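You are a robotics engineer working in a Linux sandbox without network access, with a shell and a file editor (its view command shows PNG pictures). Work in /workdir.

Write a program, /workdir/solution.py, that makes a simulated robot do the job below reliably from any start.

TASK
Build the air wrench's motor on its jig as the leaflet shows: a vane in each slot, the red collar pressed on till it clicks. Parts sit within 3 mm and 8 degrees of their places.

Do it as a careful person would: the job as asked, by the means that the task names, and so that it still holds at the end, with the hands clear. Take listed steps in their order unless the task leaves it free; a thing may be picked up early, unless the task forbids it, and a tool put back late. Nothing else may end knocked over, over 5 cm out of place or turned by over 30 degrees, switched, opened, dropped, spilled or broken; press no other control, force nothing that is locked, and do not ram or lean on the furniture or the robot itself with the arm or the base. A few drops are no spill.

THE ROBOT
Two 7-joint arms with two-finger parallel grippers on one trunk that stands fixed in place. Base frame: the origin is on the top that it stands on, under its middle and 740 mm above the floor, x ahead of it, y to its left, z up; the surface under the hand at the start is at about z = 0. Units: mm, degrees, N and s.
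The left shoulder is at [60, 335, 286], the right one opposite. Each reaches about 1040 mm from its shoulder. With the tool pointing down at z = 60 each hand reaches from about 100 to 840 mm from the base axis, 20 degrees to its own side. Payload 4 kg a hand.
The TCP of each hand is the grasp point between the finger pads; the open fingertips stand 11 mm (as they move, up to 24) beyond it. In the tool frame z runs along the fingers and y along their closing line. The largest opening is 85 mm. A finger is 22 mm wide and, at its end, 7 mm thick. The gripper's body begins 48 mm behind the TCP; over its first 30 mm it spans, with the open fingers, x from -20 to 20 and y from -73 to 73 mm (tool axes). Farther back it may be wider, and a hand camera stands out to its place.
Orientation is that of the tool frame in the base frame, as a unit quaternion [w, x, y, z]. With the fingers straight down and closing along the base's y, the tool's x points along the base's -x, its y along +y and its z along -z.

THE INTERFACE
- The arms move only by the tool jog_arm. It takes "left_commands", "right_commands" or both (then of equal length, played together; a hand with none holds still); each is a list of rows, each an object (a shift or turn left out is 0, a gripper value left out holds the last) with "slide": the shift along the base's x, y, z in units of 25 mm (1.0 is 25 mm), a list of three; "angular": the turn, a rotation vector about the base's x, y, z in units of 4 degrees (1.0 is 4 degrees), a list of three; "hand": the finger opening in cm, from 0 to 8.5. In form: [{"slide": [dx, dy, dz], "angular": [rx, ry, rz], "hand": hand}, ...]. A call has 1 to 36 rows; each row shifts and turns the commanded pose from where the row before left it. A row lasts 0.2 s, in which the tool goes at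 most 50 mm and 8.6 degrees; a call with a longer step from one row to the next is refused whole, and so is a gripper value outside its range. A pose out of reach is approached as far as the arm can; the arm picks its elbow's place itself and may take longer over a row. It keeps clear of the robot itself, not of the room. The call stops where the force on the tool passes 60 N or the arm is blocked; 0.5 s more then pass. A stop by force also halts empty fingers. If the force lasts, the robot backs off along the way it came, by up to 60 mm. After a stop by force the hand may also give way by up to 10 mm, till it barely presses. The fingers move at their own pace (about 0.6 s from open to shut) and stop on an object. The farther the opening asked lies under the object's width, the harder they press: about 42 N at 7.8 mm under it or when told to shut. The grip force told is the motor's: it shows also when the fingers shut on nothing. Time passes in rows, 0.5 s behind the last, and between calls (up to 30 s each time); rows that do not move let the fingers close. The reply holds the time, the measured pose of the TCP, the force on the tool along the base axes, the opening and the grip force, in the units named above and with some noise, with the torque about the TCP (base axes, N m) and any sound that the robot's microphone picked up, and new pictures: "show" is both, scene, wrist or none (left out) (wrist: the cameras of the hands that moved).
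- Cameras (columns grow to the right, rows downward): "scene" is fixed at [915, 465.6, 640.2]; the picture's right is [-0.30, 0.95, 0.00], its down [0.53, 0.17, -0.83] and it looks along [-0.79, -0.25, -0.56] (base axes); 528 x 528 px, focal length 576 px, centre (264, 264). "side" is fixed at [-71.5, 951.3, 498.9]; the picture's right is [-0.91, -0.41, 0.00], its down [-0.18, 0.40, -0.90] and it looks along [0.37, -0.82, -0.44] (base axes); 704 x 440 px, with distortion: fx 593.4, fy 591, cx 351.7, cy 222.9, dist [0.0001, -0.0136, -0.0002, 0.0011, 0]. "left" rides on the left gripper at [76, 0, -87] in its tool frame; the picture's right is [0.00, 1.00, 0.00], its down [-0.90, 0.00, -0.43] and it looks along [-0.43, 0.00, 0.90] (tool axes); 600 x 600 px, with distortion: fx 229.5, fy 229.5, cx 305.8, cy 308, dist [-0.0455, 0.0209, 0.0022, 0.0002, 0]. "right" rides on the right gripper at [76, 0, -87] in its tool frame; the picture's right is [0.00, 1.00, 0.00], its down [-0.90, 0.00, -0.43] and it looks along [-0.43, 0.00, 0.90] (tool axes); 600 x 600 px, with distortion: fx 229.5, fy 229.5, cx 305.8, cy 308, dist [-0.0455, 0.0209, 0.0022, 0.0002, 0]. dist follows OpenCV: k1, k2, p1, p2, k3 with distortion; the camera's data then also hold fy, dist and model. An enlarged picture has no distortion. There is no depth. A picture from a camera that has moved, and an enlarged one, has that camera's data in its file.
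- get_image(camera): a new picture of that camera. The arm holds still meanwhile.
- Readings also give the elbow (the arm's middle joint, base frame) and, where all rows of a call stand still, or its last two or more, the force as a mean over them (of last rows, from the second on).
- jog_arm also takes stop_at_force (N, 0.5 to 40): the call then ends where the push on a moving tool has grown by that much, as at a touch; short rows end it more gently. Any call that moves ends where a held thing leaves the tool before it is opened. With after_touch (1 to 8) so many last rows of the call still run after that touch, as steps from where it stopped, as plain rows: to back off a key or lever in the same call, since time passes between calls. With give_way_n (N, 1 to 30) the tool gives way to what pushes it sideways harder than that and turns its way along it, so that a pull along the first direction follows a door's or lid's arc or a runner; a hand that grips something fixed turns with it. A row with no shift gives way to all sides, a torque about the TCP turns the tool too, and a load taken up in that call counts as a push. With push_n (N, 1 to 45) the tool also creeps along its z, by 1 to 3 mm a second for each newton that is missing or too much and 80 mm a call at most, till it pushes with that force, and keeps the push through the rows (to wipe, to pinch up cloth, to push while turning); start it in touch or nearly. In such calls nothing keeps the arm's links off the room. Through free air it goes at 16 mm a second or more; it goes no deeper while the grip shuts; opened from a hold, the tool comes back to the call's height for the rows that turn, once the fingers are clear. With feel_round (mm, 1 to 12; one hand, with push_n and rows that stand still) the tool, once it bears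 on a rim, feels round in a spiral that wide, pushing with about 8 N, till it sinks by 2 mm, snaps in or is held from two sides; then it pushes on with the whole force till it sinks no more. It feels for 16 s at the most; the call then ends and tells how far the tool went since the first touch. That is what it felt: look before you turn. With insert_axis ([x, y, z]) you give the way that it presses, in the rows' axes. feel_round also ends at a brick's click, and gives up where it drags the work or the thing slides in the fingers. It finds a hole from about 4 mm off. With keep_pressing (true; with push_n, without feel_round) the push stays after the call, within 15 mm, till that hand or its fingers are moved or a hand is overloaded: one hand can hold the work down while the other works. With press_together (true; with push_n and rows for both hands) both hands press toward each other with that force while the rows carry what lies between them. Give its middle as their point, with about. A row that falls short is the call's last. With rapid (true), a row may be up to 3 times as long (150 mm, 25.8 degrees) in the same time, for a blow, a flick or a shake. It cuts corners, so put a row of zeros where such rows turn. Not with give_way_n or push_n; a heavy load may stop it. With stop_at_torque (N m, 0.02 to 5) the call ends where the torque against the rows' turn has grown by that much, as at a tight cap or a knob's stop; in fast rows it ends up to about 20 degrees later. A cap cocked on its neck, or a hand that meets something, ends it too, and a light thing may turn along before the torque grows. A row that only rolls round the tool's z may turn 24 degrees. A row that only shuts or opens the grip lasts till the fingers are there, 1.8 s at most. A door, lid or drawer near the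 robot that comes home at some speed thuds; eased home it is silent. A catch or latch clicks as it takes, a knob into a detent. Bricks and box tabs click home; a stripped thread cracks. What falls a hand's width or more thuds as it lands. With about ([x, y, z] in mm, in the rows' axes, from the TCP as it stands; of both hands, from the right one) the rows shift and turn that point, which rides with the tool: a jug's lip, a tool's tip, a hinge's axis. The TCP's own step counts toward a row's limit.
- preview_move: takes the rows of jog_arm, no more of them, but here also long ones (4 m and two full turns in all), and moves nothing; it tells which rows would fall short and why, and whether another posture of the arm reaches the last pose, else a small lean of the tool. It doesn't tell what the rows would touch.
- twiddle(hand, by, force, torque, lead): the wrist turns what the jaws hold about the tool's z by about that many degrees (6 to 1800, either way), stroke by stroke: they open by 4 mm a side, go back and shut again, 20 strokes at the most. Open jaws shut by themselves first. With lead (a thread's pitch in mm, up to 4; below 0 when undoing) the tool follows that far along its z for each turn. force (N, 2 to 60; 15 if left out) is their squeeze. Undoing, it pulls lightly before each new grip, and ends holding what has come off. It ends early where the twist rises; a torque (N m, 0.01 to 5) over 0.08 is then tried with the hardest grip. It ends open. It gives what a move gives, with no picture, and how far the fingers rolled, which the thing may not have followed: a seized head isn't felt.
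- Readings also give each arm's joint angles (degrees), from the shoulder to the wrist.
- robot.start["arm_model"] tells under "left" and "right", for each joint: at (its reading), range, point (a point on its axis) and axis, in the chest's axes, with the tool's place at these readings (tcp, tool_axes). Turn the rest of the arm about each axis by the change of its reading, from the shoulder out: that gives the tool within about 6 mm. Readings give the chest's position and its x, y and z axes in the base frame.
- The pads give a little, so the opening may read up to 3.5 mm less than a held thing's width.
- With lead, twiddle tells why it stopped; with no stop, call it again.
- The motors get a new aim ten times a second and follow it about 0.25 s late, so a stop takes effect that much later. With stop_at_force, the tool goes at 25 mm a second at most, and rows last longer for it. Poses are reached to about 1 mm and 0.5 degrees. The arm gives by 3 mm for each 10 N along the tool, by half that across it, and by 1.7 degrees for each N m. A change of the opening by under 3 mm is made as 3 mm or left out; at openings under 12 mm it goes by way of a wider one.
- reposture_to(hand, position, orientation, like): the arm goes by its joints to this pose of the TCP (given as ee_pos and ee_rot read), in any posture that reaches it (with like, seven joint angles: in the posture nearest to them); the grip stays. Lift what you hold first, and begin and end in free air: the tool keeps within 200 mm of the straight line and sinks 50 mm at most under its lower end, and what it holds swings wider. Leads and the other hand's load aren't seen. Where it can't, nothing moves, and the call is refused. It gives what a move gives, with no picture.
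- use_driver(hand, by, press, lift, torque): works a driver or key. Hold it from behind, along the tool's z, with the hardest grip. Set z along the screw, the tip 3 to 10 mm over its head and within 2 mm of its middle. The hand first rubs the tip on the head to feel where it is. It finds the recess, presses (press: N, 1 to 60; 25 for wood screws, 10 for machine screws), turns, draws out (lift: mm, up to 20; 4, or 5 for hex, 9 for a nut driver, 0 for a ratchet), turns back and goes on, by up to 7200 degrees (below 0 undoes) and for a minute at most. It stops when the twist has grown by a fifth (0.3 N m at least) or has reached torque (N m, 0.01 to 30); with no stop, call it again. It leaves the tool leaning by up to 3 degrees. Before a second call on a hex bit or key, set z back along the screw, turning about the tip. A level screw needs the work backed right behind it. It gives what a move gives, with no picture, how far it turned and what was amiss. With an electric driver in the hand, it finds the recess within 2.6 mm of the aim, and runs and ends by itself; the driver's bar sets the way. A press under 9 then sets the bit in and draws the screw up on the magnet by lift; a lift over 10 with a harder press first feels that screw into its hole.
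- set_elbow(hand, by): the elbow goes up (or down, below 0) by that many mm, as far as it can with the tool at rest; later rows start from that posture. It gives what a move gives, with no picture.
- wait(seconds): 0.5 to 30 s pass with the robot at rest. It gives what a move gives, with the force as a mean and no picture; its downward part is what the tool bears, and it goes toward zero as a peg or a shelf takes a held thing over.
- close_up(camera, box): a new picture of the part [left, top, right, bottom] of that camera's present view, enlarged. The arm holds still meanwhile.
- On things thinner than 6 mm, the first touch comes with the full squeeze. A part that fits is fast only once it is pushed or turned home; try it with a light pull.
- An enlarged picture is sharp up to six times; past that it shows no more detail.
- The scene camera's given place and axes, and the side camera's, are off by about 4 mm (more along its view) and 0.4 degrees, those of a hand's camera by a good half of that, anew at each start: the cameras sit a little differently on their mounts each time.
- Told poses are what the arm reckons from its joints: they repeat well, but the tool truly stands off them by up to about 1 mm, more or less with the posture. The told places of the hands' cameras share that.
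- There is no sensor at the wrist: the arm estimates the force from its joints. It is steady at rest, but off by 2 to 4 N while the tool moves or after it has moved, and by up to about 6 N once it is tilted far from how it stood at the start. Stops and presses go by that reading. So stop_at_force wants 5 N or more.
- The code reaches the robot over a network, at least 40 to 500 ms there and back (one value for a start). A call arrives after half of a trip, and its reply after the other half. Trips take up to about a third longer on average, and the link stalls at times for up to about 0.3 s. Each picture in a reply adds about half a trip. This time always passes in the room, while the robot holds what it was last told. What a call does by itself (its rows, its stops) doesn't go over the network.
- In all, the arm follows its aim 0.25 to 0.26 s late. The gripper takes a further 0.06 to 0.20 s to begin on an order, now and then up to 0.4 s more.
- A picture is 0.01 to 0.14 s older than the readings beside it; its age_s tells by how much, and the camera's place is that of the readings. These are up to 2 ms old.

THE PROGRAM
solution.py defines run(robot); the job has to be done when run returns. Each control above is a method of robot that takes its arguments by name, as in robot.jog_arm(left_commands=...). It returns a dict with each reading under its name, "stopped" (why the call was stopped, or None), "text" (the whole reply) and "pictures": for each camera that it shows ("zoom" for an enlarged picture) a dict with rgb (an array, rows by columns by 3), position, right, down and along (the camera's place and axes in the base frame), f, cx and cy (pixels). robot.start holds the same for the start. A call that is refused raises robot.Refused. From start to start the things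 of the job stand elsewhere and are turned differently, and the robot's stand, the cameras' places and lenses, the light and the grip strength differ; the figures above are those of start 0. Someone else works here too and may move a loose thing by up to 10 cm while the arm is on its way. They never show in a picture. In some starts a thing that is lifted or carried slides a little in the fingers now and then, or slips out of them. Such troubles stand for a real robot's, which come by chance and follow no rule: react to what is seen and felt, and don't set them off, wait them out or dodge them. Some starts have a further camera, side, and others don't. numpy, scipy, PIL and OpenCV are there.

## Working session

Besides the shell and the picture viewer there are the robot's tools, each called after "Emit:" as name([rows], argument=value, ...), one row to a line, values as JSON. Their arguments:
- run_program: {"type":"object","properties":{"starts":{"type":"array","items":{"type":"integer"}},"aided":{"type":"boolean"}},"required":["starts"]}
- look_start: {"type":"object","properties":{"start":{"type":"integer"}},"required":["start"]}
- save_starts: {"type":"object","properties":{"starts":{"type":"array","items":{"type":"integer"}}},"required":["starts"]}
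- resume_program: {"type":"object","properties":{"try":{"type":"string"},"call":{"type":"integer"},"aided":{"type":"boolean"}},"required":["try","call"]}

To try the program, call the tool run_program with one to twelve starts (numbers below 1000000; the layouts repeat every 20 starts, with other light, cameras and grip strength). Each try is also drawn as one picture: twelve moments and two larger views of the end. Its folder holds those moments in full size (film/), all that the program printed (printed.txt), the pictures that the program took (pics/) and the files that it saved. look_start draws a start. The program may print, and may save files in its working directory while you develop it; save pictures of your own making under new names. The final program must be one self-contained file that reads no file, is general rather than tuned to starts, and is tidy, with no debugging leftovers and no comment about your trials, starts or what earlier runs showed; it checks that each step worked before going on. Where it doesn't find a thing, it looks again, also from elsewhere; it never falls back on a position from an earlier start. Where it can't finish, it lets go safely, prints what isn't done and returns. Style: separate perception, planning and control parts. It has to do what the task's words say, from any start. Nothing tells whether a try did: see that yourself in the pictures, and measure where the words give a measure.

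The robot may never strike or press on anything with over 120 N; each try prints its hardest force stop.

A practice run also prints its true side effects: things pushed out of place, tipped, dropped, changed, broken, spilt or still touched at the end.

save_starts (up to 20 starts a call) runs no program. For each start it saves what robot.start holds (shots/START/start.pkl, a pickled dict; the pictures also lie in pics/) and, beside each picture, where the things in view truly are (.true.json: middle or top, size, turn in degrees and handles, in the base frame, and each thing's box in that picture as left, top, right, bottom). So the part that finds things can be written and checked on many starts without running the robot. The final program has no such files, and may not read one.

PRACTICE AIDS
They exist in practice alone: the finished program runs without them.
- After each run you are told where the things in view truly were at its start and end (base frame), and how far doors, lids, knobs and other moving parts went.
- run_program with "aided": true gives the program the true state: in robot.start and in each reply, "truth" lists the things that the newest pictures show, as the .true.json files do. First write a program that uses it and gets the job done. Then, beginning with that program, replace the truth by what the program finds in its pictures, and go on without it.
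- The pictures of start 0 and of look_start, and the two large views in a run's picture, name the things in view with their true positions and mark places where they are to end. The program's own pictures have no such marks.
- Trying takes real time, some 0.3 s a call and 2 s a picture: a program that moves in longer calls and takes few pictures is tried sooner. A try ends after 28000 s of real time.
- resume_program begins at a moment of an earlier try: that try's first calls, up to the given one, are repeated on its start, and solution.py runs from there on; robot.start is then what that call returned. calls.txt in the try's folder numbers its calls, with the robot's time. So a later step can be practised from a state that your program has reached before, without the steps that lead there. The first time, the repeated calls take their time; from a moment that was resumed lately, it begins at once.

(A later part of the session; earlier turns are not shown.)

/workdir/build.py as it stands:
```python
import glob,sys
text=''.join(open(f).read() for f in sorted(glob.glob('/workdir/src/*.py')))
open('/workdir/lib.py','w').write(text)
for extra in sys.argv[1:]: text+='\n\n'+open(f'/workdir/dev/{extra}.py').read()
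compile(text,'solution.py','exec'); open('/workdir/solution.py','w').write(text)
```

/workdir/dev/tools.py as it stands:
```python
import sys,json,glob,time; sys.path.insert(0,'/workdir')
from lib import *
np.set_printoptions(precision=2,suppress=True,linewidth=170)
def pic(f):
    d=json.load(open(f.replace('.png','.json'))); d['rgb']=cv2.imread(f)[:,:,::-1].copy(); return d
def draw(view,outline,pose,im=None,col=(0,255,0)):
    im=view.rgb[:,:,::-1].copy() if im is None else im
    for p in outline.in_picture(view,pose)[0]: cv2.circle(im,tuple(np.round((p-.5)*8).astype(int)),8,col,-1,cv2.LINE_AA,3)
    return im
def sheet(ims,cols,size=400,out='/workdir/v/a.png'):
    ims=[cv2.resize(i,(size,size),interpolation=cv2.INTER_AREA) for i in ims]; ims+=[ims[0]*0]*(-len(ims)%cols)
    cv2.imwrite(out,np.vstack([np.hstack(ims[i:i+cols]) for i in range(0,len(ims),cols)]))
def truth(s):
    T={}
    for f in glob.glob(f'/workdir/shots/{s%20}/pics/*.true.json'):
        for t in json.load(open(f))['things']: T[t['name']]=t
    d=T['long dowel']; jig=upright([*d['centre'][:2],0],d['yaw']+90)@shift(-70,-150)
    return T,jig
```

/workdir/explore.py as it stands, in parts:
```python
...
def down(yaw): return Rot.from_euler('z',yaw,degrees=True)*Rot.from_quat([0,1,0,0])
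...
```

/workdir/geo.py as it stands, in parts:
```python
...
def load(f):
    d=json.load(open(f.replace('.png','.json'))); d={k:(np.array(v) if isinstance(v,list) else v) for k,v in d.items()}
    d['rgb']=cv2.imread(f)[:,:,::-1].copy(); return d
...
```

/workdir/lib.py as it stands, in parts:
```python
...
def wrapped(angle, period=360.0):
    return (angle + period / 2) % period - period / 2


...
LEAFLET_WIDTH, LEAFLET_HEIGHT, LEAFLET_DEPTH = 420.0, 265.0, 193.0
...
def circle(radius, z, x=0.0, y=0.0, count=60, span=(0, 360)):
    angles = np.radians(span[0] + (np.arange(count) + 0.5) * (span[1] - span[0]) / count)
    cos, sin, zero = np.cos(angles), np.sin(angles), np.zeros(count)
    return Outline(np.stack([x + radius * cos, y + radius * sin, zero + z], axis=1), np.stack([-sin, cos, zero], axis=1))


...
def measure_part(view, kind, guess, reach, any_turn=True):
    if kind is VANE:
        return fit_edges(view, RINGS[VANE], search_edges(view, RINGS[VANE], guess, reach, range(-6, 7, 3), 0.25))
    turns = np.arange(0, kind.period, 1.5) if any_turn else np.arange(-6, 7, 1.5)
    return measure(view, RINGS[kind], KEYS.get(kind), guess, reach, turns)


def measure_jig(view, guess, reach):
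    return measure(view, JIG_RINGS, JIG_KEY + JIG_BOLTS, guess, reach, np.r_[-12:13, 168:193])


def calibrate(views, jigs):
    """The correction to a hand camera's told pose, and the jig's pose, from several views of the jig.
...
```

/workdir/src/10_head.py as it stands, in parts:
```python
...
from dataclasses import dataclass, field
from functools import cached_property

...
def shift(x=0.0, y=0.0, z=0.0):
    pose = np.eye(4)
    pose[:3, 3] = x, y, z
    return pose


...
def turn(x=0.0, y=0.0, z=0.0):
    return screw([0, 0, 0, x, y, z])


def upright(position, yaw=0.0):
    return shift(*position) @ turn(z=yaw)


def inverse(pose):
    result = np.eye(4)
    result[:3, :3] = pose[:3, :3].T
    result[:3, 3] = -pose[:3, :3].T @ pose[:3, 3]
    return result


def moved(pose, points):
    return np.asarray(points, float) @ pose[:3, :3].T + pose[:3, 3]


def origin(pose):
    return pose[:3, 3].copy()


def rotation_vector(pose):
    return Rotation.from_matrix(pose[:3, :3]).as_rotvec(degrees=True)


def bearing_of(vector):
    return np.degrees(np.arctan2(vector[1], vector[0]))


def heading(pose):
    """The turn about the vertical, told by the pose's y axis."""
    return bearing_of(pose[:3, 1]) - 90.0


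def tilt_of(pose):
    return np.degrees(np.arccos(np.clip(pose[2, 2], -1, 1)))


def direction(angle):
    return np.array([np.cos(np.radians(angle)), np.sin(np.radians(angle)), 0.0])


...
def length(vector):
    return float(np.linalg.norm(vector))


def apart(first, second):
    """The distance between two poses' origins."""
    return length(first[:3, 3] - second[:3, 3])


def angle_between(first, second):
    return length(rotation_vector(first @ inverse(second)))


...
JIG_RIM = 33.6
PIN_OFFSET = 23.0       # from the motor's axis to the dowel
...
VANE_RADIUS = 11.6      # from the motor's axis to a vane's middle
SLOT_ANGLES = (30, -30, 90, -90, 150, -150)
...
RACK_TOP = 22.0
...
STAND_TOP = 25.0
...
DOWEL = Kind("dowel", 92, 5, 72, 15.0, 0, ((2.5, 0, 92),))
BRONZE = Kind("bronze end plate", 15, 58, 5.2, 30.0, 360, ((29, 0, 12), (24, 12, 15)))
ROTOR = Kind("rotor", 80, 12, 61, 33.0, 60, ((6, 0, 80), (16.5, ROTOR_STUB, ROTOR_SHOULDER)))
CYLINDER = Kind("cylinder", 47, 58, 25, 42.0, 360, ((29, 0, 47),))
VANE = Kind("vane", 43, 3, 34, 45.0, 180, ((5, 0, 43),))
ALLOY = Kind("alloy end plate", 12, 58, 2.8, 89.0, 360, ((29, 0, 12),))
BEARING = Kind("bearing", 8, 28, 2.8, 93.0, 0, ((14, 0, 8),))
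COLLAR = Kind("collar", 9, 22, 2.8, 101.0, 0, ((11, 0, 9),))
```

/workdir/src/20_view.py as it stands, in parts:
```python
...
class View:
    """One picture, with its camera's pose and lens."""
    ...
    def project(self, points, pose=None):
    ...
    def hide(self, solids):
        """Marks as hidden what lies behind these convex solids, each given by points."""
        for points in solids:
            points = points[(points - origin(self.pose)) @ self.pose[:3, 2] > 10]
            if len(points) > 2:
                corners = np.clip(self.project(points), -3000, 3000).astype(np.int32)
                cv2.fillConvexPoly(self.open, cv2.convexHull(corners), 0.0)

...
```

```bash
cd /workdir && sed -i 's/^from functools import cached_property/from functools import cached_property, lru_cache/' src/10_head.py && cat > src/30_room.py <<'E'


# ======================================================================================
# Planning: the room that things take
# ======================================================================================

class Shape:
    """Boxes and cylinders, with points on their edges, for telling how near two things come."""

    def __init__(self, frames, halves, rounds, outlines):
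        self.frames, self.halves, self.rounds, self.outlines = frames, halves, rounds, outlines
        self.points = np.vstack(outlines)

    def __add__(self, other):
        return Shape(np.vstack([self.frames, other.frames]), np.vstack([self.halves, other.halves]),
                     np.hstack([self.rounds, other.rounds]), self.outlines + other.outlines)

    def at(self, pose):
        return Shape(pose @ self.frames, self.halves, self.rounds, [moved(pose, each) for each in self.outlines])

    def distances(self, points):
        """From each point to the shape; below 0 inside it."""
        local = abs((points[None] - self.frames[:, None, :3, 3]) @ self.frames[:, :3, :3])
        local[self.rounds, :, :2] = np.linalg.norm(local[self.rounds, :, :2], axis=-1, keepdims=True) * [1, 0]
        excess = local - self.halves[:, None]
        return (np.linalg.norm(np.maximum(excess, 0), axis=-1) + np.minimum(excess.max(axis=-1), 0)).min(axis=0)

    @cached_property
    def ball(self):
        middle = self.points.mean(axis=0)
        return middle, np.linalg.norm(self.points - middle, axis=1).max()

    def gaps(self, things, far=20.0):
        """The distance to each of the things, told exactly up to far."""
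        gaps = self.distances(np.array([thing.ball[0] for thing in things])) - [thing.ball[1] for thing in things]
        for k in np.flatnonzero(gaps < far):
            gaps[k] = min(self.distances(things[k].points).min(), things[k].distances(self.points).min())
        return np.minimum(gaps, far)


def box(x, y, z):
    """A box, given by its extent along each axis."""
    spans = np.sort(np.array([x, y, z], float), axis=1)
    edges = []
    for axis in range(3):
        ticks = list(spans)
        ticks[axis] = np.linspace(*spans[axis], int(np.clip(np.ptp(spans[axis]) / 15, 2, 12)))
        edges.append(np.stack(np.meshgrid(*ticks), axis=-1).reshape(-1, 3))
    return Shape(shift(*spans.mean(axis=1))[None], np.ptp(spans, axis=1)[None] / 2, np.array([False]),
                 [np.unique(np.vstack(edges), axis=0)])


def post(radius, bottom, top):
    rims = [circle(radius, z, count=24 if radius > 8 else 8).points for z in (bottom, (bottom + top) / 2, top)]
    return Shape(shift(z=(bottom + top) / 2)[None], np.array([[radius, radius, (top - bottom) / 2]]),
                 np.array([True]), [np.vstack(rims)])


def joined(shapes):
    return sum(shapes[1:], shapes[0])


FINGER_HALF_WIDTH = 11.0
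WRIST_BEHIND = 309.5


def tip_reach(opening):
    """How far the fingertips stand beyond the TCP: they swing on links of fixed length."""
    return np.sqrt(57.15 ** 2 - (opening / 2 - 4.9) ** 2) - 32.5


@lru_cache(maxsize=None)
def hand_shape(opening):
    """The gripper with its camera and the wrist, in the tool frame."""
    inner, tip, pad = opening / 2, tip_reach(opening), (-FINGER_HALF_WIDTH, FINGER_HALF_WIDTH)
    finger = (box(pad, (inner, inner + 7), (tip - 5, tip)) + box(pad, (inner, inner + 13), (tip - 35, tip - 5))
              + box((-16, 16), (inner, inner + 31), (-48, tip - 35)))
    return (finger + finger.at(turn(z=180)) + box((-20, 20), (-73, 73), (-78, -48))
            + box((54, 98), (-23, 23), (-112, -65)) + box((-61, 60), (-25, 25), (-122, -84))
            + post(46, -WRIST_BEHIND - 45, -78))


@lru_cache(maxsize=None)
def part_shape(kind, padding=0.0):
    if kind is VANE:
        return box((-5 - padding, 5 + padding), (-1.5 - padding, 1.5 + padding), (0, kind.height + padding))
    return joined([post(radius + padding, bottom, top + padding) for radius, bottom, top in kind.bulk])


TOP_SHAPE = box((-900, 1500), (-1500, 1500), (-50, 0))
POLE_SHAPE = post(52, 0, 70) + box((-114, 74), (-32, 32), (0, 110)) + post(34, 0, 900)
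ARM_BASE_SHAPE = post(58, 0, 360)
WALL_SHAPE = box((0, 100), (-900, 900), (0, 415))
FIXTURE_SHAPES = {
    "jig": box((-41, 41), (-51, 51), (0, 14)) + post(36, 0, JIG_RIM),
    "rack": box((-24, 24), (-107, 107), (0, 10)) + box((-13, 13), (-100, 100), (0, RACK_TOP)),
    "stand": box((-27, 27), (-62, 62), (0, 10)) + box((-16, 16), (-55, 55), (0, STAND_TOP)),
    "leaflet": box((-12, 60), (-LEAFLET_WIDTH / 2 - 12, LEAFLET_WIDTH / 2 + 12), (0, 340)).at(
        turn(y=np.degrees(np.arctan2(LEAFLET_DEPTH, LEAFLET_HEIGHT)))),
}


@dataclass(eq=False)
class Part:
    kind: Kind
    angle: float = 0.0          # its turn in the built motor
    pose: np.ndarray = None     # None while it isn't known where it is
    built: bool = False

    @property
    def lying(self):
        return 45 < tilt_of(self.pose) < 135


class Bench:
    """What is known about the things on the bench."""

    def __init__(self, shoulders):
        self.fixtures = {}
        self.parts = ([Part(kind) for kind in (DOWEL, BRONZE)] + [Part(ROTOR, SLOT_ANGLES[0]), Part(CYLINDER)]
                      + [Part(VANE, angle) for angle in SLOT_ANGLES] + [Part(kind) for kind in (ALLOY, BEARING, COLLAR)])
        self.robot = [POLE_SHAPE] + [ARM_BASE_SHAPE.at(shift(x, y)) for x, y, _ in shoulders]

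    @property
    def jig(self):
        return self.fixtures["jig"]

    def part(self, kind):
        return next(part for part in self.parts if part.kind is kind)

    def seat(self, part, jig=None):
        """The part's pose in the built motor."""
        out = {DOWEL: PIN_OFFSET, VANE: VANE_RADIUS}.get(part.kind, 0.0)
        return (self.jig if jig is None else jig) @ turn(z=part.angle) @ shift(x=out, z=part.kind.seat)

    def furniture(self):
        shapes = self.robot + [FIXTURE_SHAPES[name].at(pose) for name, pose in self.fixtures.items()]
        if "leaflet" in self.fixtures:
            behind = origin(self.fixtures["leaflet"] @ shift(x=LEAFLET_DEPTH))
            shapes.append(WALL_SHAPE.at(upright(behind, heading(self.jig))))
        return shapes

    def things(self, without=None):
        """The shapes of all that stands on the bench; those of loose parts with some room to spare."""
        return self.furniture() + [part_shape(part.kind, 0.0 if part.built else 2.5).at(part.pose)
                                   for part in self.parts if part is not without and part.pose is not None]
E
cat > src/31_plans.py <<'E'


# ======================================================================================
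# Planning: reach, grasps and routes
# ======================================================================================

TRAVEL_HEIGHT = 128.0    # all that stands on the bench is lower, but for the leaflet
HOVER = 14.0             # from a part's top to the fingertips, for the last look at it
APPROACH_GAP = 14.0      # how much wider than a part the fingers come down around it
RELEASE_GAP = 9.0


def pointing_down(position, yaw, lean=0.0):
    """A tool pose; the camera is on the side opposite to yaw, and leaning lowers it."""
    return upright(position, yaw) @ turn(y=180 - lean)


def raised(pose, by):
    return shift(z=by) @ pose


def wrist_of(tool):
    return tool[:3, 3] - WRIST_BEHIND * tool[:3, 2]


class Reach:
    """What one arm can reach with its elbow up."""
    UPPER_ARM, FOREARM = 420.8, 314.4
    NEAREST, FARTHEST = 254.0, 722.0    # from the shoulder to the wrist

    def __init__(self, shoulder):
        self.shoulder = np.asarray(shoulder, float)

    def azimuth(self, tool):
        return bearing_of(wrist_of(tool) - self.shoulder)

    def roll(self, tool):
        """The tool's turn against the arm; the last joint can't take it through 0."""
        return (heading(tool) - self.azimuth(tool)) % 360

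    def strain(self, tool):
        """How awkward the pose is: 0 at ease, infinite out of reach."""
        to_wrist = wrist_of(tool) - self.shoulder
        span, roll, azimuth = length(to_wrist), abs(self.roll(tool) - 180), bearing_of(to_wrist)
        if not self.NEAREST < span < self.FARTHEST or roll > 158 or abs(azimuth) > 140 or length(to_wrist[:2]) < 150:
            return np.inf
        bend = np.arccos((self.FOREARM ** 2 + span ** 2 - self.UPPER_ARM ** 2) / (2 * self.FOREARM * span))
        slope = np.arcsin(to_wrist[2] / span) - bend
        forearm = np.cos(slope) * direction(azimuth) + [0, 0, np.sin(slope)]
        flex = np.degrees(np.arccos(np.clip(forearm @ tool[:3, 2], -1, 1)))
        if flex > 110:
            return np.inf
        excess = np.array([(340 - span) / 55, (span - 620) / 70, (roll - 105) / 35, (abs(azimuth) - 85) / 35,
                           (flex - 95) / 12])
        return float(np.sum(np.maximum(excess, 0) ** 2))


def grasps(part):
    """Poses of the tool in the part's frame, with how little they are liked."""
    kind, reach = part.kind, tip_reach(part.kind.width)
    for spin in range(0, 360, 180 if kind is VANE else 15):
        for lean in (0, 10, -10, 20, -20, 30, -30):
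            # A leaning hand takes a flat part with the low corners of its fingers.
            corner = -6.0 * np.sign(lean) if kind.height < 20 else 0.0
            for offset in {VANE: (7.0, -7.0), BRONZE: (corner,) if lean else (4.0, -4.0)}.get(kind, (corner,)):
                height = kind.tips + FINGER_HALF_WIDTH * abs(np.sin(np.radians(lean)))
                tips = turn(z=spin) @ pointing_down([offset, 0, height], 0, lean)
                yield tips @ shift(z=-reach), abs(lean) / 5 + (lean / 15) ** 2


def hover_over(part, tool):
    """The tool pose straight above the grasp from which the part is last looked at."""
    top = part_shape(part.kind).at(part.pose).points[:, 2].max()
    lowest = hand_shape(part.kind.width + APPROACH_GAP).at(tool).points[:, 2].min()
    return raised(tool, top + HOVER - lowest)


def crowding(tool, openings, things):
    """How tight it is for the hand: 0 in the open, infinite where it would touch."""
    gaps = np.min([hand_shape(opening).at(tool).gaps(things) for opening in openings], axis=0)
    return np.inf if gaps.min() < 0.8 else float(np.sum(4 * np.exp(-gaps[gaps < 20] / 4)))


@dataclass
class Transfer:
    """One way to take a part and bring it to a goal."""
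    cost: float
    side: str
    grasp: np.ndarray    # the tool's pose in the part's frame
    goal: np.ndarray     # the part's pose where it is let go


def seat_goals(bench, part):
    """The poses in which a part may be let go into the motor, with how little they are liked."""
    kind = part.kind
    # A vane's slot is too narrow for the fingers: it is let go on top of the slot, or above the dowel.
    lifts = (11.5, 29.5) if kind is VANE else (0.0,)
    return [(raised(bench.seat(part) @ turn(z=spin), lift), lift / 4)
            for spin in np.arange(0, 360, kind.period or 15) for lift in lifts]


def transfers(bench, part, goals, reaches, busy_side=None):
    """The ways to bring the part to one of the goals in one go, best first."""
    things, width, found, known = bench.things(without=part), part.kind.width, [], {}

    def strain(side, tool, height):
        return max(reaches[side].strain(tool), reaches[side].strain(raised(tool, height)))

    def placing(tool):
        key = (np.round(tool, 1) + 0.0).tobytes()
        if key not in known:
            strains = {side: strain(side, tool, 70) for side in reaches}
            tight = crowding(tool, (width, width + RELEASE_GAP), things) if min(strains.values()) < np.inf else 0
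            known[key] = {side: each + tight for side, each in strains.items()}
        return known[key]

    for grasp, dislike in grasps(part):
        pick = part.pose @ grasp
        strains = {side: strain(side, pick, 70) for side in reaches}
        if min(strains.values()) == np.inf:
            continue
        dislike += crowding(pick, (width, width + APPROACH_GAP), things)
        for goal, goal_dislike in goals if dislike < np.inf else ():
            place = goal @ grasp
            # A slot is best seen from outside.
            behind = part.kind is VANE and place[:2, 0] @ (origin(goal) - origin(bench.jig))[:2] < 0
            for side, reach in reaches.items():
                cost = (dislike + goal_dislike + strains[side] + placing(place)[side] + 3 * behind
                        + abs(reach.roll(place) - reach.roll(pick)) / 200 + 0.7 * (side != busy_side))
                if cost < np.inf:
                    found.append(Transfer(cost, side, grasp, goal))
    return sorted(found, key=lambda transfer: transfer.cost)


def viewpoints(target, height, reaches, things, yaws=range(0, 360, 30)):
    """Tool poses at this height whose camera looks steeply down at the target, as (cost, side, pose), best first."""
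    found = []
    for yaw in yaws:
        for ahead in (30, 30 + 0.3 * height, 30 - 0.3 * height):
            tool = pointing_down([*target[:2], height], yaw) @ shift(x=-ahead)
            if hand_shape(85).at(tool).gaps(things).min() > 12:
                found += [(reach.strain(tool) + abs(ahead - 30) / 40 + abs(reach.roll(tool) - 180) / 500, side, tool)
                          for side, reach in reaches.items()]
    return sorted((each for each in found if each[0] < np.inf), key=lambda each: each[0])


def blend(start, goal, share, sweep=0.0):
    """The pose a share of the way to the goal; sweep is the turn about the vertical on that way."""
    rest = rotation_vector(turn(z=-sweep) @ goal @ inverse(start))
    pose = turn(z=share * sweep) @ turn(*(share * rest)) @ start
    pose[:3, 3] = origin(start) + share * (origin(goal) - origin(start))
    return pose


def straight(start, goal, step, sweep=0.0):
    """Poses on the straight way to the goal, at most step apart."""
    count = int(np.ceil(max(apart(start, goal) / step, max(abs(sweep), angle_between(start, goal)) / 7.0, 1)))
    return [blend(start, goal, (k + 1) / count, sweep) for k in range(count)]


def route(reach, start, roll, goal, body, things, step):
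    """A free way for the tool: up, across and down. None if there is none.

    roll is the tool's present turn against the arm, and body the shape of the hand with its load.
    """
    def level(tool, height):
        return raised(tool, max(0.0, height - body.at(tool).points[:, 2].min()))

    def skirting(tool):
        """The pose, moved out from the shoulder as far as the arm needs."""
        to_wrist = wrist_of(tool) - reach.shoulder
        needed = np.sqrt(max((reach.NEAREST + 8) ** 2 - to_wrist[2] ** 2, 150.0 ** 2))
        return shift(*direction(bearing_of(to_wrist)) * max(0.0, needed - length(to_wrist[:2]))) @ tool

    def across(first, first_roll, second):
        sweep = reach.azimuth(second) + reach.roll(second) - reach.azimuth(first) - first_roll
        return [skirting(pose) for pose in straight(first, second, step, sweep)[:-1]] + [second]

    def gap(tool):
        return body.at(tool).gaps(things).min()

    for height in (TRAVEL_HEIGHT, TRAVEL_HEIGHT + 60, TRAVEL_HEIGHT + 130):
        up, over = level(start, height), level(goal, height)
        azimuth = (reach.azimuth(up) + reach.azimuth(over)) / 2
        detours = [pointing_down([*(reach.shoulder + out * direction(azimuth))[:2], max(up[2, 3], over[2, 3])],
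                                 azimuth + np.clip((roll + reach.roll(over)) / 2, 30, 330)) for out in (300, 220, 400)]
        for detour in [None] + detours:
            poses = across(up, roll, over) if detour is None else (
                across(up, roll, detour) + across(detour, reach.roll(detour), over))
            if min(map(gap, poses)) >= min(12.0, gap(up), gap(over)) - 0.5 and min(gap(up), gap(over)) > 0:
                rise = straight(start, up, step) + [up] if apart(start, up) > 1 else []
                sink = [over] + straight(over, goal, step) if apart(over, goal) > 1 else []
                return rise + poses + sink
    return None
E
python3 build.py && cat > /tmp/p1.py <<'E'
import sys; sys.path.insert(0,'/workdir/dev')
from tools import *
N={DOWEL:'long dowel',BRONZE:'bronze end plate',ROTOR:'slotted rotor',CYLINDER:'motor cylinder',ALLOY:'alloy end plate',BEARING:'rotor bearing',COLLAR:'snap collar'}
reaches={'left':Reach([60,330,286]),'right':Reach([60,-330,286])}
def bench_of(s):
    T,jig=truth(s); b=Bench([r.shoulder for r in reaches.values()])
    L=T['leaflet']
    b.fixtures=dict(jig=jig,rack=jig@shift(-45,-195),stand=jig@shift(70,180),leaflet=upright([*L['centre'][:2],0],L['yaw']+90)@shift(-96.5))
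    k=0
    for p in b.parts:
        if p.kind is VANE: p.pose=jig@shift(-45,-120-30*k,8)@turn(z=90); k+=1
        else:
            t=T[N[p.kind]]; p.pose=upright([*t['centre'][:2],8 if p.kind is DOWEL else 0],t['yaw']+90)
    return b
if __name__=='__main__':
  for s in map(int,sys.argv[1:]):
    b=bench_of(s); side=None; out=[]; t0=time.time()
    for p in b.parts:
        R=transfers(b,p,seat_goals(b,p),reaches,side)
        if not R: out.append(f'{p.kind.name[:4]}:NONE')
        else:
            t=R[0]; side=t.side; pick=p.pose@t.grasp; place=t.goal@t.grasp
            body=hand_shape(p.kind.width)+part_shape(p.kind).at(inverse(t.grasp))
            r=route(reaches[side],pick,reaches[side].roll(pick),raised(place,60),body,b.things(p),35)
            out.append(f"{p.kind.name[:4]}:{side[0]}{t.cost:.0f}"+(f"/l{180-tilt_of(t.grasp):.0f}" if tilt_of(t.grasp)<179 else '')+('^' if t.goal[2,3]>70 and p.kind is VANE else '')+('' if r else '/NOROUTE'))
        p.pose=b.seat(p); p.built=True
    print(s,' '.join(out),f'{time.time()-t0:.0f}s',flush=True)
E
python3 /tmp/p1.py $(seq 0 9) > /tmp/o1 & python3 /tmp/p1.py $(seq 10 19) > /tmp/o2; wait; cat /tmp/o1 /tmp/o2
```

```text
0 dowe:l1 bron:l12 roto:l1 cyli:r2 vane:r14^ vane:r14^ vane:r12^ vane:l13^ vane:r12^ vane:r12^ allo:r3 bear:NONE coll:l7 6s
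1 dowe:l1 bron:r5 roto:l6/l10 cyli:l1 vane:r14^ vane:r13^ vane:r10^ vane:l13^ vane:r11^ vane:l11^ allo:l3 bear:NONE coll:l9/l10 6s
2 dowe:l1 bron:r7/l10 roto:r8/l10 cyli:r1 vane:r13^ vane:r13^ vane:r10^ vane:l13^ vane:r11^ vane:l11^ allo:l3 bear:NONE coll:l6 5s
3 dowe:r1 bron:l6 roto:l0 cyli:r3 vane:r14^ vane:l15^ vane:l14^ vane:l12^ vane:l13^ vane:l10^ allo:l5/l10 bear:NONE coll:l8/l10 5s
4 dowe:r1 bron:r5 roto:r0 cyli:r1 vane:r14^ vane:r15^ vane:r11^ vane:l13^ vane:r14/l10 vane:l12^ allo:r3 bear:NONE coll:l7 6s
5 dowe:r1 bron:r10/l10 roto:r1 cyli:r2 vane:r14^ vane:l15^ vane:l14^ vane:l12^ vane:l13^ vane:l10^ allo:r4 bear:NONE coll:r6 5s
6 dowe:r1 bron:r7/l10 roto:r0 cyli:r1 vane:r14^ vane:l15^ vane:l14^ vane:l12^ vane:l13^ vane:l10^ allo:l4 bear:NONE coll:l7 6s
7 dowe:l1 bron:r7/l10 roto:r0 cyli:r1 vane:r13^ vane:r13^ vane:r10^ vane:l13^ vane:r11^ vane:l11^ allo:l3 bear:NONE coll:l6 6s
8 dowe:l1 bron:l14/l30 roto:l1 cyli:l3 vane:r15^ vane:r14^ vane:r12^ vane:l13^ vane:r12^ vane:r12^ allo:r3 bear:NONE coll:r6 5s
9 dowe:r1 bron:r9/l10 roto:r0 cyli:r1 vane:r14^ vane:l15^ vane:l14^ vane:l12^ vane:l13^ vane:l10^ allo:l3 bear:NONE coll:l6 6s
10 dowe:l1 bron:r6 roto:l3 cyli:l1 vane:r14^ vane:r13^ vane:r10^ vane:l13^ vane:r11^ vane:l11^ allo:l3 bear:NONE coll:l6 6s
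11 dowe:l1 bron:NONE roto:r1 cyli:r1 vane:r13^ vane:r13^ vane:r10^ vane:l13^ vane:r11^ vane:l11^ allo:l3 bear:NONE coll:l6 6s
12 dowe:l1 bron:l5 roto:l0 cyli:l1 vane:r15^ vane:r14^ vane:r11^ vane:r12^ vane:r13^ vane:r11^ allo:r3 bear:NONE coll:r8/l10 6s
13 dowe:l1 bron:r5 roto:l5/l10 cyli:r1 vane:r13^ vane:r13^ vane:r10^ vane:l13^ vane:r11^ vane:l11^ allo:l3 bear:NONE coll:r6 6s
14 dowe:r1 bron:r4 roto:r1 cyli:r0 vane:r14^ vane:l15^ vane:l14^ vane:l12^ vane:l13^ vane:l10^ allo:r3 bear:NONE coll:r6 5s
15 dowe:r1 bron:l5 roto:r1 cyli:r1 vane:r14^ vane:l15^ vane:l14^ vane:l12^ vane:l13^ vane:l10^ allo:l3 bear:NONE coll:r7 6s
16 dowe:r1 bron:l6/l10/NOROUTE roto:r2 cyli:r1 vane:r14^ vane:l15^ vane:l14^ vane:l12^ vane:l13^ vane:l10^ allo:r6/l10 bear:NONE coll:r6 6s
17 dowe:r1 bron:r5 roto:r2 cyli:r0 vane:r14^ vane:l15^ vane:l14^ vane:l12^ vane:l13^ vane:l10^ allo:l8/l10 bear:NONE coll:l7 6s
18 dowe:l1 bron:r6 roto:l1 cyli:r7/l10 vane:r13^ vane:r13^ vane:r10^ vane:l13^ vane:r11^ vane:l11^ allo:r4 bear:NONE coll:r6 6s
19 dowe:r1 bron:r6/l10 roto:r0 cyli:r1 vane:r14^ vane:l15^ vane:l14^ vane:l12^ vane:l13^ vane:l10^ allo:l3 bear:NONE coll:l9/l10 6s
```

```bash
cd /workdir && python3 - <<'E'
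import re
p='src/31_plans.py'; s=open(p).read()
s=s.replace('''    def __init__(self, shoulder):
        self.shoulder = np.asarray(shoulder, float)
''','''    def __init__(self, shoulder):
        self.shoulder = np.asarray(shoulder, float)
        # The arm keeps this far from the trunk's pole and from the other arm's base.
        self.columns = ((np.zeros(2), 105.0), (self.shoulder[:2] * [1, -1], 140.0))
''')
s=s.replace('''        bend = np.arccos(''','''        for column, room in self.columns:
            offset = column - self.shoulder[:2]
            share = np.clip(offset @ to_wrist[:2] / (to_wrist[:2] @ to_wrist[:2]), 0, 1)
            if length(offset - share * to_wrist[:2]) < room:
                return np.inf
        bend = np.arccos(''')
s=s.replace("abs(lean) / 5 + (lean / 15) ** 2","3 * (lean != 0) + abs(lean) / 5 + (lean / 15) ** 2")
s=s.replace('''    kind = part.kind
    # A vane's slot is too narrow for the fingers: it is let go on top of the slot, or above the dowel.
    lifts = (11.5, 29.5) if kind is VANE else (0.0,)
    return [(raised(bench.seat(part) @ turn(z=spin), lift), lift / 4)
            for spin in np.arange(0, 360, kind.period or 15) for lift in lifts]''','''    kind = part.kind
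    # The fingers can't follow a vane into its slot or the bearing into its recess; beside the
    # dowel they have to stay higher still. These parts slide down the rest of the way.
    lifts = {VANE: (11.5, 29.5), BEARING: (6.4,)}.get(kind, (0.0,))
    return [(raised(bench.seat(part) @ turn(z=spin), lift), lift - lifts[0])
            for spin in np.arange(0, 360, kind.period or 15) for lift in lifts]''')
open(p,'w').write(s)
E
cat > src/40_arm.py <<'E'


# ======================================================================================
# Control: one arm and its camera
# ======================================================================================

class Setback(Exception):
    """A step went wrong in a way that another try may mend."""


class Arm:
    MOST_ROWS = 36
    TOUCH = 7.0    # the growth in force that counts as a touch

    def __init__(self, robot, side):
        self.robot, self.side = robot, side
        start = robot.start
        second_joint = np.array(start["arm_model"][side]["point"][1])
        self.reach = Reach(start["chest position"] + second_joint @ np.array(start["chest axes"]))
        self._read(start)
        self.aim, self._readings = self.pose, 1    # the commanded pose, from which rows count
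        self.load, self.held = None, None          # the part in the fingers, and its pose in the tool frame
        self.parked = False

    def _read(self, reply):
        w, x, y, z = reply[f"{self.side}_ee_rot"]
        self.pose = shift(*reply[f"{self.side}_ee_pos"])
        self.pose[:3, :3] = Rotation.from_quat([x, y, z, w]).as_matrix()
        self.opening = float(reply[f"{self.side}_gripper_width"])
        self.force = np.array(reply[f"{self.side}_wrist_force"], float)
        self.last_joint = reply[f"{self.side}_joint angles"][6]

    @property
    def roll(self):
        """The tool's turn against the arm, on the side of 0 on which the last joint stands."""
        by_joint = 180 + (self.last_joint if self.side == "right" else -self.last_joint)
        return by_joint + wrapped(self.reach.roll(self.pose) - by_joint)

    def shape(self):
        """The hand with its load, in the tool frame."""
        hand = hand_shape(float(np.clip(round(self.opening), 0, 85)))
        return hand if self.load is None else hand + part_shape(self.load.kind).at(self.held)

    def _rows(self, poses):
        return [{"slide": ((origin(pose) - origin(before)) / 25).tolist(),
                 "angular": (rotation_vector(pose @ inverse(before)) / 4).tolist()}
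                for before, pose in zip([self.aim] + poses, poses)]

    def can_follow(self, poses):
        every = -(-len(poses) // (self.MOST_ROWS - 1))
        rows = self._rows(poses[::-every][::-1])
        return "fall short" not in self.robot.preview_move(**{f"{self.side}_commands": rows})["text"]

    def jog(self, poses, opening=None, **options):
        """Takes the tool through the poses, a row for each, till it is stopped. Gives the last reply."""
        for first in range(0, len(poses), self.MOST_ROWS):
            chunk = poses[first:first + self.MOST_ROWS]
            rows = self._rows(chunk)
            if opening is not None:
                rows[0]["hand"] = min(opening, 85.0) / 10
            reply = self.robot.jog_arm(**{f"{self.side}_commands": rows}, **options)
            self._read(reply)
            if reply["stopped"] or "push_n" in options or not self.is_at(chunk[-1]):
                self.aim, self._readings = self.pose, 1
                break
            # The commanded pose isn't told; each reading scatters about it.
            self._readings = min(self._readings + 1, 6)
            self.aim = blend(chunk[-1], self.pose, 1 / self._readings)
        return reply

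    def is_at(self, pose):
        return apart(self.pose, pose) < 4 and angle_between(self.pose, pose) < 2.5

    def follow(self, poses, opening=None):
        reply = self.jog(poses, opening)
        if reply["stopped"] or not self.is_at(poses[-1]):
            raise Setback(f"the {self.side} arm didn't get through: {reply['stopped'] or 'out of reach'}")

    def glide(self, goal, step=12.0):
        """A straight move through free air that ends slowly, for the arm is exact only when slow."""
        near = blend(goal, self.aim, min(1.0, 3.0 / max(apart(goal, self.aim), 1e-6)))
        self.follow(straight(self.aim, near, step) + straight(near, goal, 1.0))

    def feel_along(self, poses):
        """A slow move that ends at a touch. Tells whether it got to the end untouched."""
        return not self.jog(poses, stop_at_force=self.TOUCH)["stopped"] and self.is_at(poses[-1])

    def grip(self, opening):
        self.jog([self.aim], opening)

    def press(self, force):
        """Pushes along the tool's z for a moment. Tells whether something clicked."""
        return "click" in self.jog([self.aim] * 10, push_n=force)["text"]


class Camera:
    """The camera on an arm's hand."""
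    SHARPEST = 6.0    # the greatest enlargement that shows more

    def __init__(self, arm):
        self.arm, self.correction = arm, np.eye(4)
        self.latest = self._wide(arm.robot.start)
        self.mount = inverse(arm.pose) @ self.latest.told

    def _wide(self, reply):
        view = View(reply["pictures"][self.arm.side], self.correction)
        view.hide(self.arm.shape().at(self.arm.pose).outlines[:7])
        return view

    def wide(self):
        self.latest = self._wide(self.arm.robot.get_image(camera=self.arm.side))
        return self.latest

    def close(self, point, size):
        """An enlarged picture that shows about size mm around the point."""
        pose, lens = self.arm.pose @ self.mount @ self.correction, self.latest
        side = min(lens.rgb.shape[:2])
        depth = max((point - origin(pose)) @ pose[:3, 2], 20.0)
        span = int(np.clip(size * lens.focal[0] / depth, side / self.SHARPEST, side))
        left, top = np.clip(lens.project(point, pose) - span / 2, 0, side - span).astype(int).tolist()
        reply = self.arm.robot.close_up(camera=self.arm.side, box=[left, top, left + span, top + span])
        return View(reply["pictures"]["zoom"], self.correction, lens.mat)
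E
cat > dev/spy.py <<'E'
import json as _json
np.set_printoptions(precision=2, suppress=True, linewidth=200)
_LOG = open("log.txt", "a")
def say(*a):
    print(*a, file=_LOG, flush=True)
class Spy:
    Refused = None
    def __init__(self, robot):
        self._r, self.start, self.n, self.truth = robot, robot.start, 0, {}
        self.Refused = robot.Refused
        self.note(robot.start)
    def note(self, reply):
        if reply.get("truth"):
            self.last_truth = reply["truth"]["things"] if isinstance(reply["truth"], dict) else reply["truth"]
            _json.dump(self.last_truth, open(f"truth_{self.n:03d}.json", "w"))
    def __getattr__(self, name):
        def call(**kw):
            reply = getattr(self._r, name)(**kw)
            self.n += 1
            self.note(reply)
            side = "left" if "left_commands" in kw else "right"
            if name == "jog_arm":
                rows = kw[f"{side}_commands"]
                extra = [l for l in reply["text"].split("\n") if not l.startswith(("left_", "right_", "t:", "chest"))]
                say(f"  #{self.n} t{reply['t']} {side[0]} n{len(rows)}", {k: v for k, v in kw.items() if "commands" not in k} or "", rows[0].get("hand", ""),
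                    reply[f"{side}_ee_pos"], "F", reply[f"{side}_wrist_force"], "w", reply[f"{side}_gripper_width"], reply[f"{side}_grasp_force"],
                    "q", np.round(reply[f"{side}_joint angles"]).astype(int).tolist(), reply["stopped"] or "", extra or "")
            elif name == "preview_move":
                say(f"  #{self.n} preview", reply["text"][:300])
            else:
                say(f"  #{self.n} {name}", kw)
            return reply
        return call
E
cat > dev/first.py <<'E'
import sys; sys.path.insert(0,'/workdir/dev')
NAMES={DOWEL:'long dowel',BRONZE:'bronze end plate',ROTOR:'slotted rotor',CYLINDER:'motor cylinder',ALLOY:'alloy end plate',BEARING:'rotor bearing',COLLAR:'snap collar'}
def run(robot):
    robot=Spy(robot)
    arms={s:Arm(robot,s) for s in('left','right')}; cams={s:Camera(a) for s,a in arms.items()}
    reaches={s:a.reach for s,a in arms.items()}
    b=Bench([r.shoulder for r in reaches.values()])
    T={t['name']:t for t in robot.last_truth}
    d=T['long dowel']; jig=upright([*d['centre'][:2],0],d['yaw']+90)@shift(-70,-150); L=T['leaflet']
    b.fixtures=dict(jig=jig,rack=jig@shift(-45,-195),stand=jig@shift(70,180),leaflet=upright([*L['centre'][:2],0],L['yaw']+90)@shift(-96.5))
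    k=0
    for p in b.parts:
        if p.kind is VANE: p.pose=jig@shift(-45,-120-30*k,8)@turn(z=90); k+=1
        else:
            t=T[NAMES[p.kind]]; p.pose=upright([*t['centre'][:2],8 if p.kind is DOWEL else 0],t['yaw']+90)
    def travel(arm,goal,opening=None):
        r=route(arm.reach,arm.aim,arm.roll,goal,arm.shape(),b.things(arm.load),35)
        arm.follow(r,opening)
    def use(side):
        for a in arms.values():
            if a.side!=side and not a.parked:
                az=75 if a.side=='left' else -75
                travel(a,pointing_down([*(a.reach.shoulder+230*direction(az))[:2],330],az+np.clip(a.roll,60,300))); a.parked=True
        arms[side].parked=False
        return arms[side],cams[side]
    for side in arms:
        arm,cam=use(side); views=[]; jigs=[]
        az=bearing_of(origin(jig)-arm.reach.shoulder)
        for roll in (60,140,220,300)[::1 if arm.roll<180 else -1]:
            travel(arm,pointing_down([*origin(jig)[:2],145],az+roll)@shift(x=-25))
            if not views: cam.wide()
            v=cam.close(origin(jig)+[0,0,20],150); P,sup=measure_jig(v,jig,8); views.append(v); jigs.append(P); say('jig',origin(P),heading(P),sup)
        cam.correction,J=calibrate(views,jigs); say('CAL',side,origin(cam.correction),rotation_vector(cam.correction),origin(J),heading(J)); np.save(f'cal_{side}.npy',cam.correction)
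    for name,size in (('rack',240),('stand',170)):
        for yaws in ((90,270),(180,)):
            _,side,tool=viewpoints(origin(b.fixtures[name]),230,reaches,b.things(),yaws)[0]
            arm,cam=use(side); travel(arm,tool); cam.close(origin(b.fixtures[name])+[0,0,30],size)
    side=None
    for part in b.parts:
        kind=part.kind
        t=transfers(b,part,seat_goals(b,part),reaches,side)[0]; side=t.side; arm,cam=use(side)
        say('==',kind.name,side,t.cost)
        hover=hover_over(part,part.pose@t.grasp)
        travel(arm,hover,kind.width+APPROACH_GAP)
        top=lambda P: origin(P@shift(z=kind.height))
        size={DOWEL:40,VANE:40,ROTOR:70,BEARING:50,COLLAR:50}.get(kind,90)
        v=cam.close(top(part.pose),size); P,sup=measure_part(v,kind,part.pose,2,False); say('pick',origin(P),heading(P),sup,'truth',origin(part.pose),heading(part.pose))
        part.pose=P; tool=P@t.grasp
        arm.glide(raised(tool,hover[2,3]-tool[2,3]-8))
        ok=arm.feel_along(straight(arm.aim,raised(tool,3),4)+straight(raised(tool,3),tool,1))
        arm.grip(0); arm.load=part; arm.held=inverse(arm.pose)@P; say('held',origin(arm.held)); arm.held[1,3]=0
        mid=lambda: origin(arm.pose@arm.held@shift(z=kind.height/2))
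        hs={DOWEL:70,VANE:60,ROTOR:80,BEARING:50,COLLAR:50}.get(kind,90)
        cam.close(mid(),hs)
        arm.glide(raised(arm.aim,25),5)
        entry={DOWEL:30,BRONZE:107,ROTOR:45,CYLINDER:107,VANE:88.5}.get(kind,113)
        goal=t.goal; E=raised(goal,entry+3-goal[2,3]); tool=E@inverse(arm.held)
        back={DOWEL:0,VANE:0,BRONZE:62,CYLINDER:62,ROTOR:25,ALLOY:62}.get(kind,26)
        look=shift(*(-back*tool[:3,0]*[1,1,0]))@raised(tool,{DOWEL:10,ROTOR:72,VANE:8}.get(kind,8))
        travel(arm,look)
        cam.close(mid(),hs)
        base={DOWEL:None,BRONZE:None,ROTOR:BRONZE,CYLINDER:ROTOR,VANE:ROTOR,ALLOY:ROTOR,BEARING:ALLOY,COLLAR:BEARING}[kind]
        v=cam.close(origin(b.jig)+[0,0,{DOWEL:20,BRONZE:50,ROTOR:50}.get(kind,95)],{DOWEL:140,BRONZE:140,VANE:60}.get(kind,90))
        if base is None:
            J,sup=measure_jig(v,b.jig,3); say('jig',origin(J),heading(J),sup); b.fixtures['jig']=J; ctr=origin(J)
        else:
            P,sup=measure_part(v,base,b.part(base).pose,2,False); say('base',origin(P),heading(P),sup); ctr=origin(P)
        if kind in(BRONZE,CYLINDER,ALLOY):
            v=cam.close(origin(b.seat(b.part(DOWEL))@shift(z=92)),30)
            P,sup=measure_part(v,DOWEL,b.seat(b.part(DOWEL)),5); say('pin',origin(P),sup,origin(b.seat(b.part(DOWEL)))); pin=origin(P)-origin(b.seat(b.part(DOWEL)))
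        sp=round(wrapped(heading(goal)-heading(upright([0,0,0],heading(jig)+part.angle))))
        G=raised(b.seat(part)@turn(z=sp),goal[2,3]-kind.seat)
        if kind in (VANE,ROTOR,BEARING,COLLAR): G=shift(*(ctr-origin(b.jig))[:2])@G
        E=raised(G,entry+3-G[2,3])
        if kind in(BRONZE,CYLINDER): E=shift(*pin[:2])@E
        H=inverse(arm.held)
        arm.glide(raised(E,arm.aim[2,3]-(E@H)[2,3])@H); arm.glide(E@H)
        cam.close(origin(E),70)
        way=straight(E@H,raised(E,-7)@H,1); 
        midz={BRONZE:38,CYLINDER:92}.get(kind,G[2,3]+3)
        M=raised(G,midz-G[2,3]); way+=straight(way[-1],M@H,3 if kind is not CYLINDER else 1)
        way+=straight(way[-1],raised(G,-1 if kind not in(VANE,BEARING) else 0)@H,1.5)
        ok=arm.feel_along(way); say('insert',ok,origin(arm.pose@arm.held),origin(G))
        if (arm.pose@arm.held)[2,3]>G[2,3]+3 and kind is not COLLAR:
            cam.close(origin(E),100); return
        arm.grip(kind.width+RELEASE_GAP); arm.load=None; part.pose=b.seat(part); part.built=True
        arm.glide(raised(arm.aim,max(15,125-arm.aim[2,3]+25)),10)
        cam.close(origin(b.jig)+[0,0,min(kind.seat+kind.height,95)],90)
        say('TRUTH',[(t['name'],t['centre'],t['yaw'],t['tilt'],t['foot_top_z']) for t in robot.last_truth if np.hypot(*(np.array(t['centre'])-origin(b.jig))[:2])<40])
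E
python3 build.py spy first && echo ok
```

```text
ok
```

Emit:
run_program(starts=[3], aided=true)

```text
start 3: the program crashed; ended at 57 s after 27 calls; force stops 0; side effects: none; picture: runs/007_start3/film.png
truly, at the start (base frame, mm): long dowel middle [315.0, 160.0, 54.0], turned -90.0 degrees; bronze end plate middle [369.0, 336.0, 8.0], turned 65.0 degrees; slotted rotor middle [323.0, -38.0, 40.0], turned 93.0 degrees; motor cylinder middle [216.0, 354.0, 24.0], turned 130.0 degrees; fibre vane middle [200.0, -110.0, 30.0], turned -90.0 degrees; fibre vane middle [200.0, -140.0, 30.0], turned -90.0 degrees; fibre vane middle [200.0, -170.0, 30.0], turned -90.0 degrees; fibre vane middle [200.0, -200.0, 30.0], turned -90.0 degrees; fibre vane middle [200.0, -230.0, 30.0], turned -90.0 degrees; alloy end plate middle [325.0, -339.0, 6.0], turned -102.0 degrees; rotor bearing middle [379.0, 89.0, 4.0], turned -138.0 degrees; snap collar middle [34.0, -212.0, 5.0], turned -56.0 degrees; leaflet middle [533.0, -1.0, 133.0], turned -92.0 degrees; tool oil tin middle [607.0, -550.0, 55.0], turned -76.0 degrees
truly, at the end (base frame, mm): long dowel middle [315.0, 160.0, 54.0], turned -90.0 degrees; bronze end plate middle [369.0, 336.0, 8.0], turned 65.0 degrees; slotted rotor middle [323.0, -38.0, 40.0], turned 93.0 degrees; motor cylinder middle [216.0, 354.0, 24.0], turned 130.0 degrees; fibre vane middle [200.0, -110.0, 30.0], turned -90.0 degrees; fibre vane middle [200.0, -140.0, 30.0], turned -90.0 degrees; fibre vane middle [200.0, -170.0, 30.0], turned -90.0 degrees; fibre vane middle [200.0, -200.0, 30.0], turned -90.0 degrees; fibre vane middle [200.0, -230.0, 30.0], turned -90.0 degrees; fibre vane middle [200.0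, -260.0, 30.0], turned -90.0 degrees; alloy end plate middle [325.0, -339.0, 6.0], turned -102.0 degrees; rotor bearing middle [379.0, 89.0, 4.0], turned -138.0 degrees; snap collar middle [34.0, -212.0, 5.0], turned -56.0 degrees; leaflet middle [533.0, -1.0, 133.0], turned -92.0 degrees
Traceback (most recent call last):
  File "solution.py", line 1098, in run
    arm,cam=use(side); travel(arm,tool); cam.close(origin(b.fixtures[name])+[0,0,30],size)
            ~~~^^^^^^
  File "solution.py", line 1084, in use
    travel(a,pointing_down([*(a.reach.shoulder+230*direction(az))[:2],330],az+np.clip(a.roll,60,300))); a.parked=True
    ~~~~~~^^^^^^^^^^^^^^^^^^^^^^^^^^^^^^^^^^^^^^^^^^^^^^^^^^^^^^^^^^^^^^^^^^^^^^^^^^^^^^^^^^^^^^^^^^^^
  File "solution.py", line 1079, in travel
    arm.follow(r,opening)
    ~~~~~~~~~~^^^^^^^^^^^
  File "solution.py", line 977, in follow
    reply = self.jog(poses, opening)
  File "solution.py", line 963, in jog
    reply = self.robot.jog_arm(**{f"{self.side}_commands": rows}, **options)
  File "solution.py", line 1044, in call
    reply = getattr(self._r, name)(**kw)
Refused: row 15 steps farther than a row can; nothing moved
```

```bash
cd /workdir && cat runs/007_start3/log.txt | cut -c1-260; python3 - <<'E'
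p='src/40_arm.py'; s=open(p).read()
s=s.replace('''Gives the last reply."""
        for first''','''Gives the last reply."""
        poses = [row for before, pose in zip([self.aim] + poses, poses) for row in straight(before, pose, 45)]
        for first''')
open(p,'w').write(s)
p='src/31_plans.py'; s=open(p).read()
s=s.replace("max(abs(sweep), angle_between(start, goal)) / 7.0, 1)))","max(abs(sweep), angle_between(start, goal)) / 8.0, 1) - 1e-6))")
open(p,'w').write(s)
E
python3 build.py spy first
```

```text
  #1 t4.7 r n20   [114.9, -555.8, 330.0] F [2.2, -2.5, 0.6] w 85.2 0.2 q [-155, 36, -123, 110, 29, 91, 72]  ["right joints allow a turn about the tool's z of: [260.0, -140.0]"]
  #2 t6.9 l n8   [270.2, 9.8, 144.6] F [-0.1, 2.0, 0.7] w 85.2 0.1 q [36, 25, -28, 111, 16, 47, 108]  ["left joints allow a turn about the tool's z of: [120.0, -350.0]"]
  #3 get_image {'camera': 'left'}
  #4 close_up {'camera': 'left', 'box': [224, 179, 385, 340]}
jig [244.46  11.84   0.  ] 0.7258820361106331 0.39875781536102295
  #5 t10.4 l n12   [249.9, 35.2, 144.6] F [-1.6, -0.7, 1.0] w 85.2 0.1 q [51, 19, -8, 118, 4, 43, 39]  ["left joints allow a turn about the tool's z of: [210.0, -270.0]"]
  #6 close_up {'camera': 'left', 'box': [225, 179, 386, 340]}
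jig [243.     9.22   0.  ] 0.4521918268659846 0.40293821692466736
  #7 t13.8 l n12   [221.6, 19.3, 144.8] F [1.5, -0.6, 0.1] w 85.2 0.0 q [71, 19, 11, 118, -5, 43, -36]  ["left joints allow a turn about the tool's z of: [300.0, -180.0]"]
  #8 close_up {'camera': 'left', 'box': [225, 179, 385, 339]}
jig [245.56   7.8    0.  ] 0.5531814334476763 0.4395250082015991
  #9 t17.1 l n12   [233.1, -10.9, 145.3] F [-1.9, 0.8, -1.5] w 85.2 0.0 q [85, 24, 30, 113, -16, 47, -106]  ["left joints allow a turn about the tool's z of: [360.0, -100.0]"]
  #10 close_up {'camera': 'left', 'box': [224, 181, 384, 341]}
jig [247.3  10.4   0. ] 0.05589650542896152 0.4370100796222687
CAL left [-1.59  0.75  3.58] [ 0.18 -0.1  -0.03] [244.9   10.21   0.  ] 0.21058978836155973
  #11 t23.0 l n23   [121.4, 558.4, 329.5] F [1.3, -1.7, -1.5] w 85.2 0.0 q [6, -26, 53, 112, 20, 85, -154]  ["left joints allow a turn about the tool's z of: [360.0, -40.0]"]
  #12 t27.6 r n20   [269.5, 11.7, 146.1] F [1.2, -1.2, -0.5] w 85.2 0.1 q [-105, -26, -153, 108, -15, 50, 140]  ["right joints allow a turn about the tool's z of: [220.0, -40.0]"]
  #13 get_image {'camera': 'right'}
  #14 close_up {'camera': 'right', 'box': [226, 179, 384, 337]}
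jig [244.38  10.13   0.  ] -0.021133811868295993 0.3879336416721344
  #15 t31.2 r n12   [249.1, -14.5, 146.4] F [1.3, -0.9, -0.6] w 85.2 0.1 q [-89, -27, -131, 114, -26, 50, 73]  ["right joints allow a turn about the tool's z of: [130.0, -120.0]"]
  #16 close_up {'camera': 'right', 'box': [227, 179, 385, 337]}
jig [244.15  10.28   0.  ] -0.46644714003898 0.3821130394935608
  #17 t34.5 r n12   [221.7, 1.5, 146.3] F [0.7, -0.8, 0.7] w 85.2 0.0 q [-73, -36, -111, 114, -40, 59, 2]  ["right joints allow a turn about the tool's z of: [40.0, -210.0]"]
  #18 close_up {'camera': 'right', 'box': [227, 179, 385, 337]}
jig [243.69  11.04   0.  ] -0.640459841758684 0.41403764486312866
  #19 t37.8 r n12   [232.4, 31.4, 146.2] F [0.6, -1.2, -0.5] w 85.2 0.1 q [-73, -44, -106, 108, -46, 66, -75]  ["right joints allow a turn about the tool's z of: [0.0, -290.0]"]
  #20 close_up {'camera': 'right', 'box': [226, 179, 384, 337]}
jig [243.03  11.29   0.  ] 0.9461519840904913 0.39715811610221863
CAL right [-0.18 -1.87  3.19] [-0.05  0.09  0.05] [243.96  10.69   0.  ] 0.15993541756419916
  #21 t43.7 r n23   [116.6, -556.0, 330.5] F [0.6, -2.4, 0.0] w 85.2 0.0 q [-122, -12, -35, 110, -7, 80, -106]  ["right joints allow a turn about the tool's z of: [100.0, -290.0]"]
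  #22 t51.7 l n36   [190.8, -68.3, 243.6] F [-1.4, -0.4, -0.3] w 85.2 0.0 q [70, 19, -2, 96, 1, 65, -17]  ["left joints allow a turn about the tool's z of: [250.0, -200.0]"]
  #23 t53.4 l n5   [200.1, -155.7, 230.5] F [0.5, -0.1, 0.6] w 85.2 0.1 q [67, 31, -10, 80, 5, 70, 12]  ["left joints allow a turn about the tool's z of: [200.0, -220.0]"]
  #24 close_up {'camera': 'left', 'box': [207, 142, 405, 340]}
  #25 t56.8 l n13   [169.8, -185.8, 230.7] F [-0.3, 1.1, 0.6] w 85.2 0.0 q [85, 33, 12, 76, -7, 72, -73]  ["left joints allow a turn about the tool's z of: [290.0, -120.0]"]
  #26 close_up {'camera': 'left', 'box': [207, 142, 405, 340]}
```

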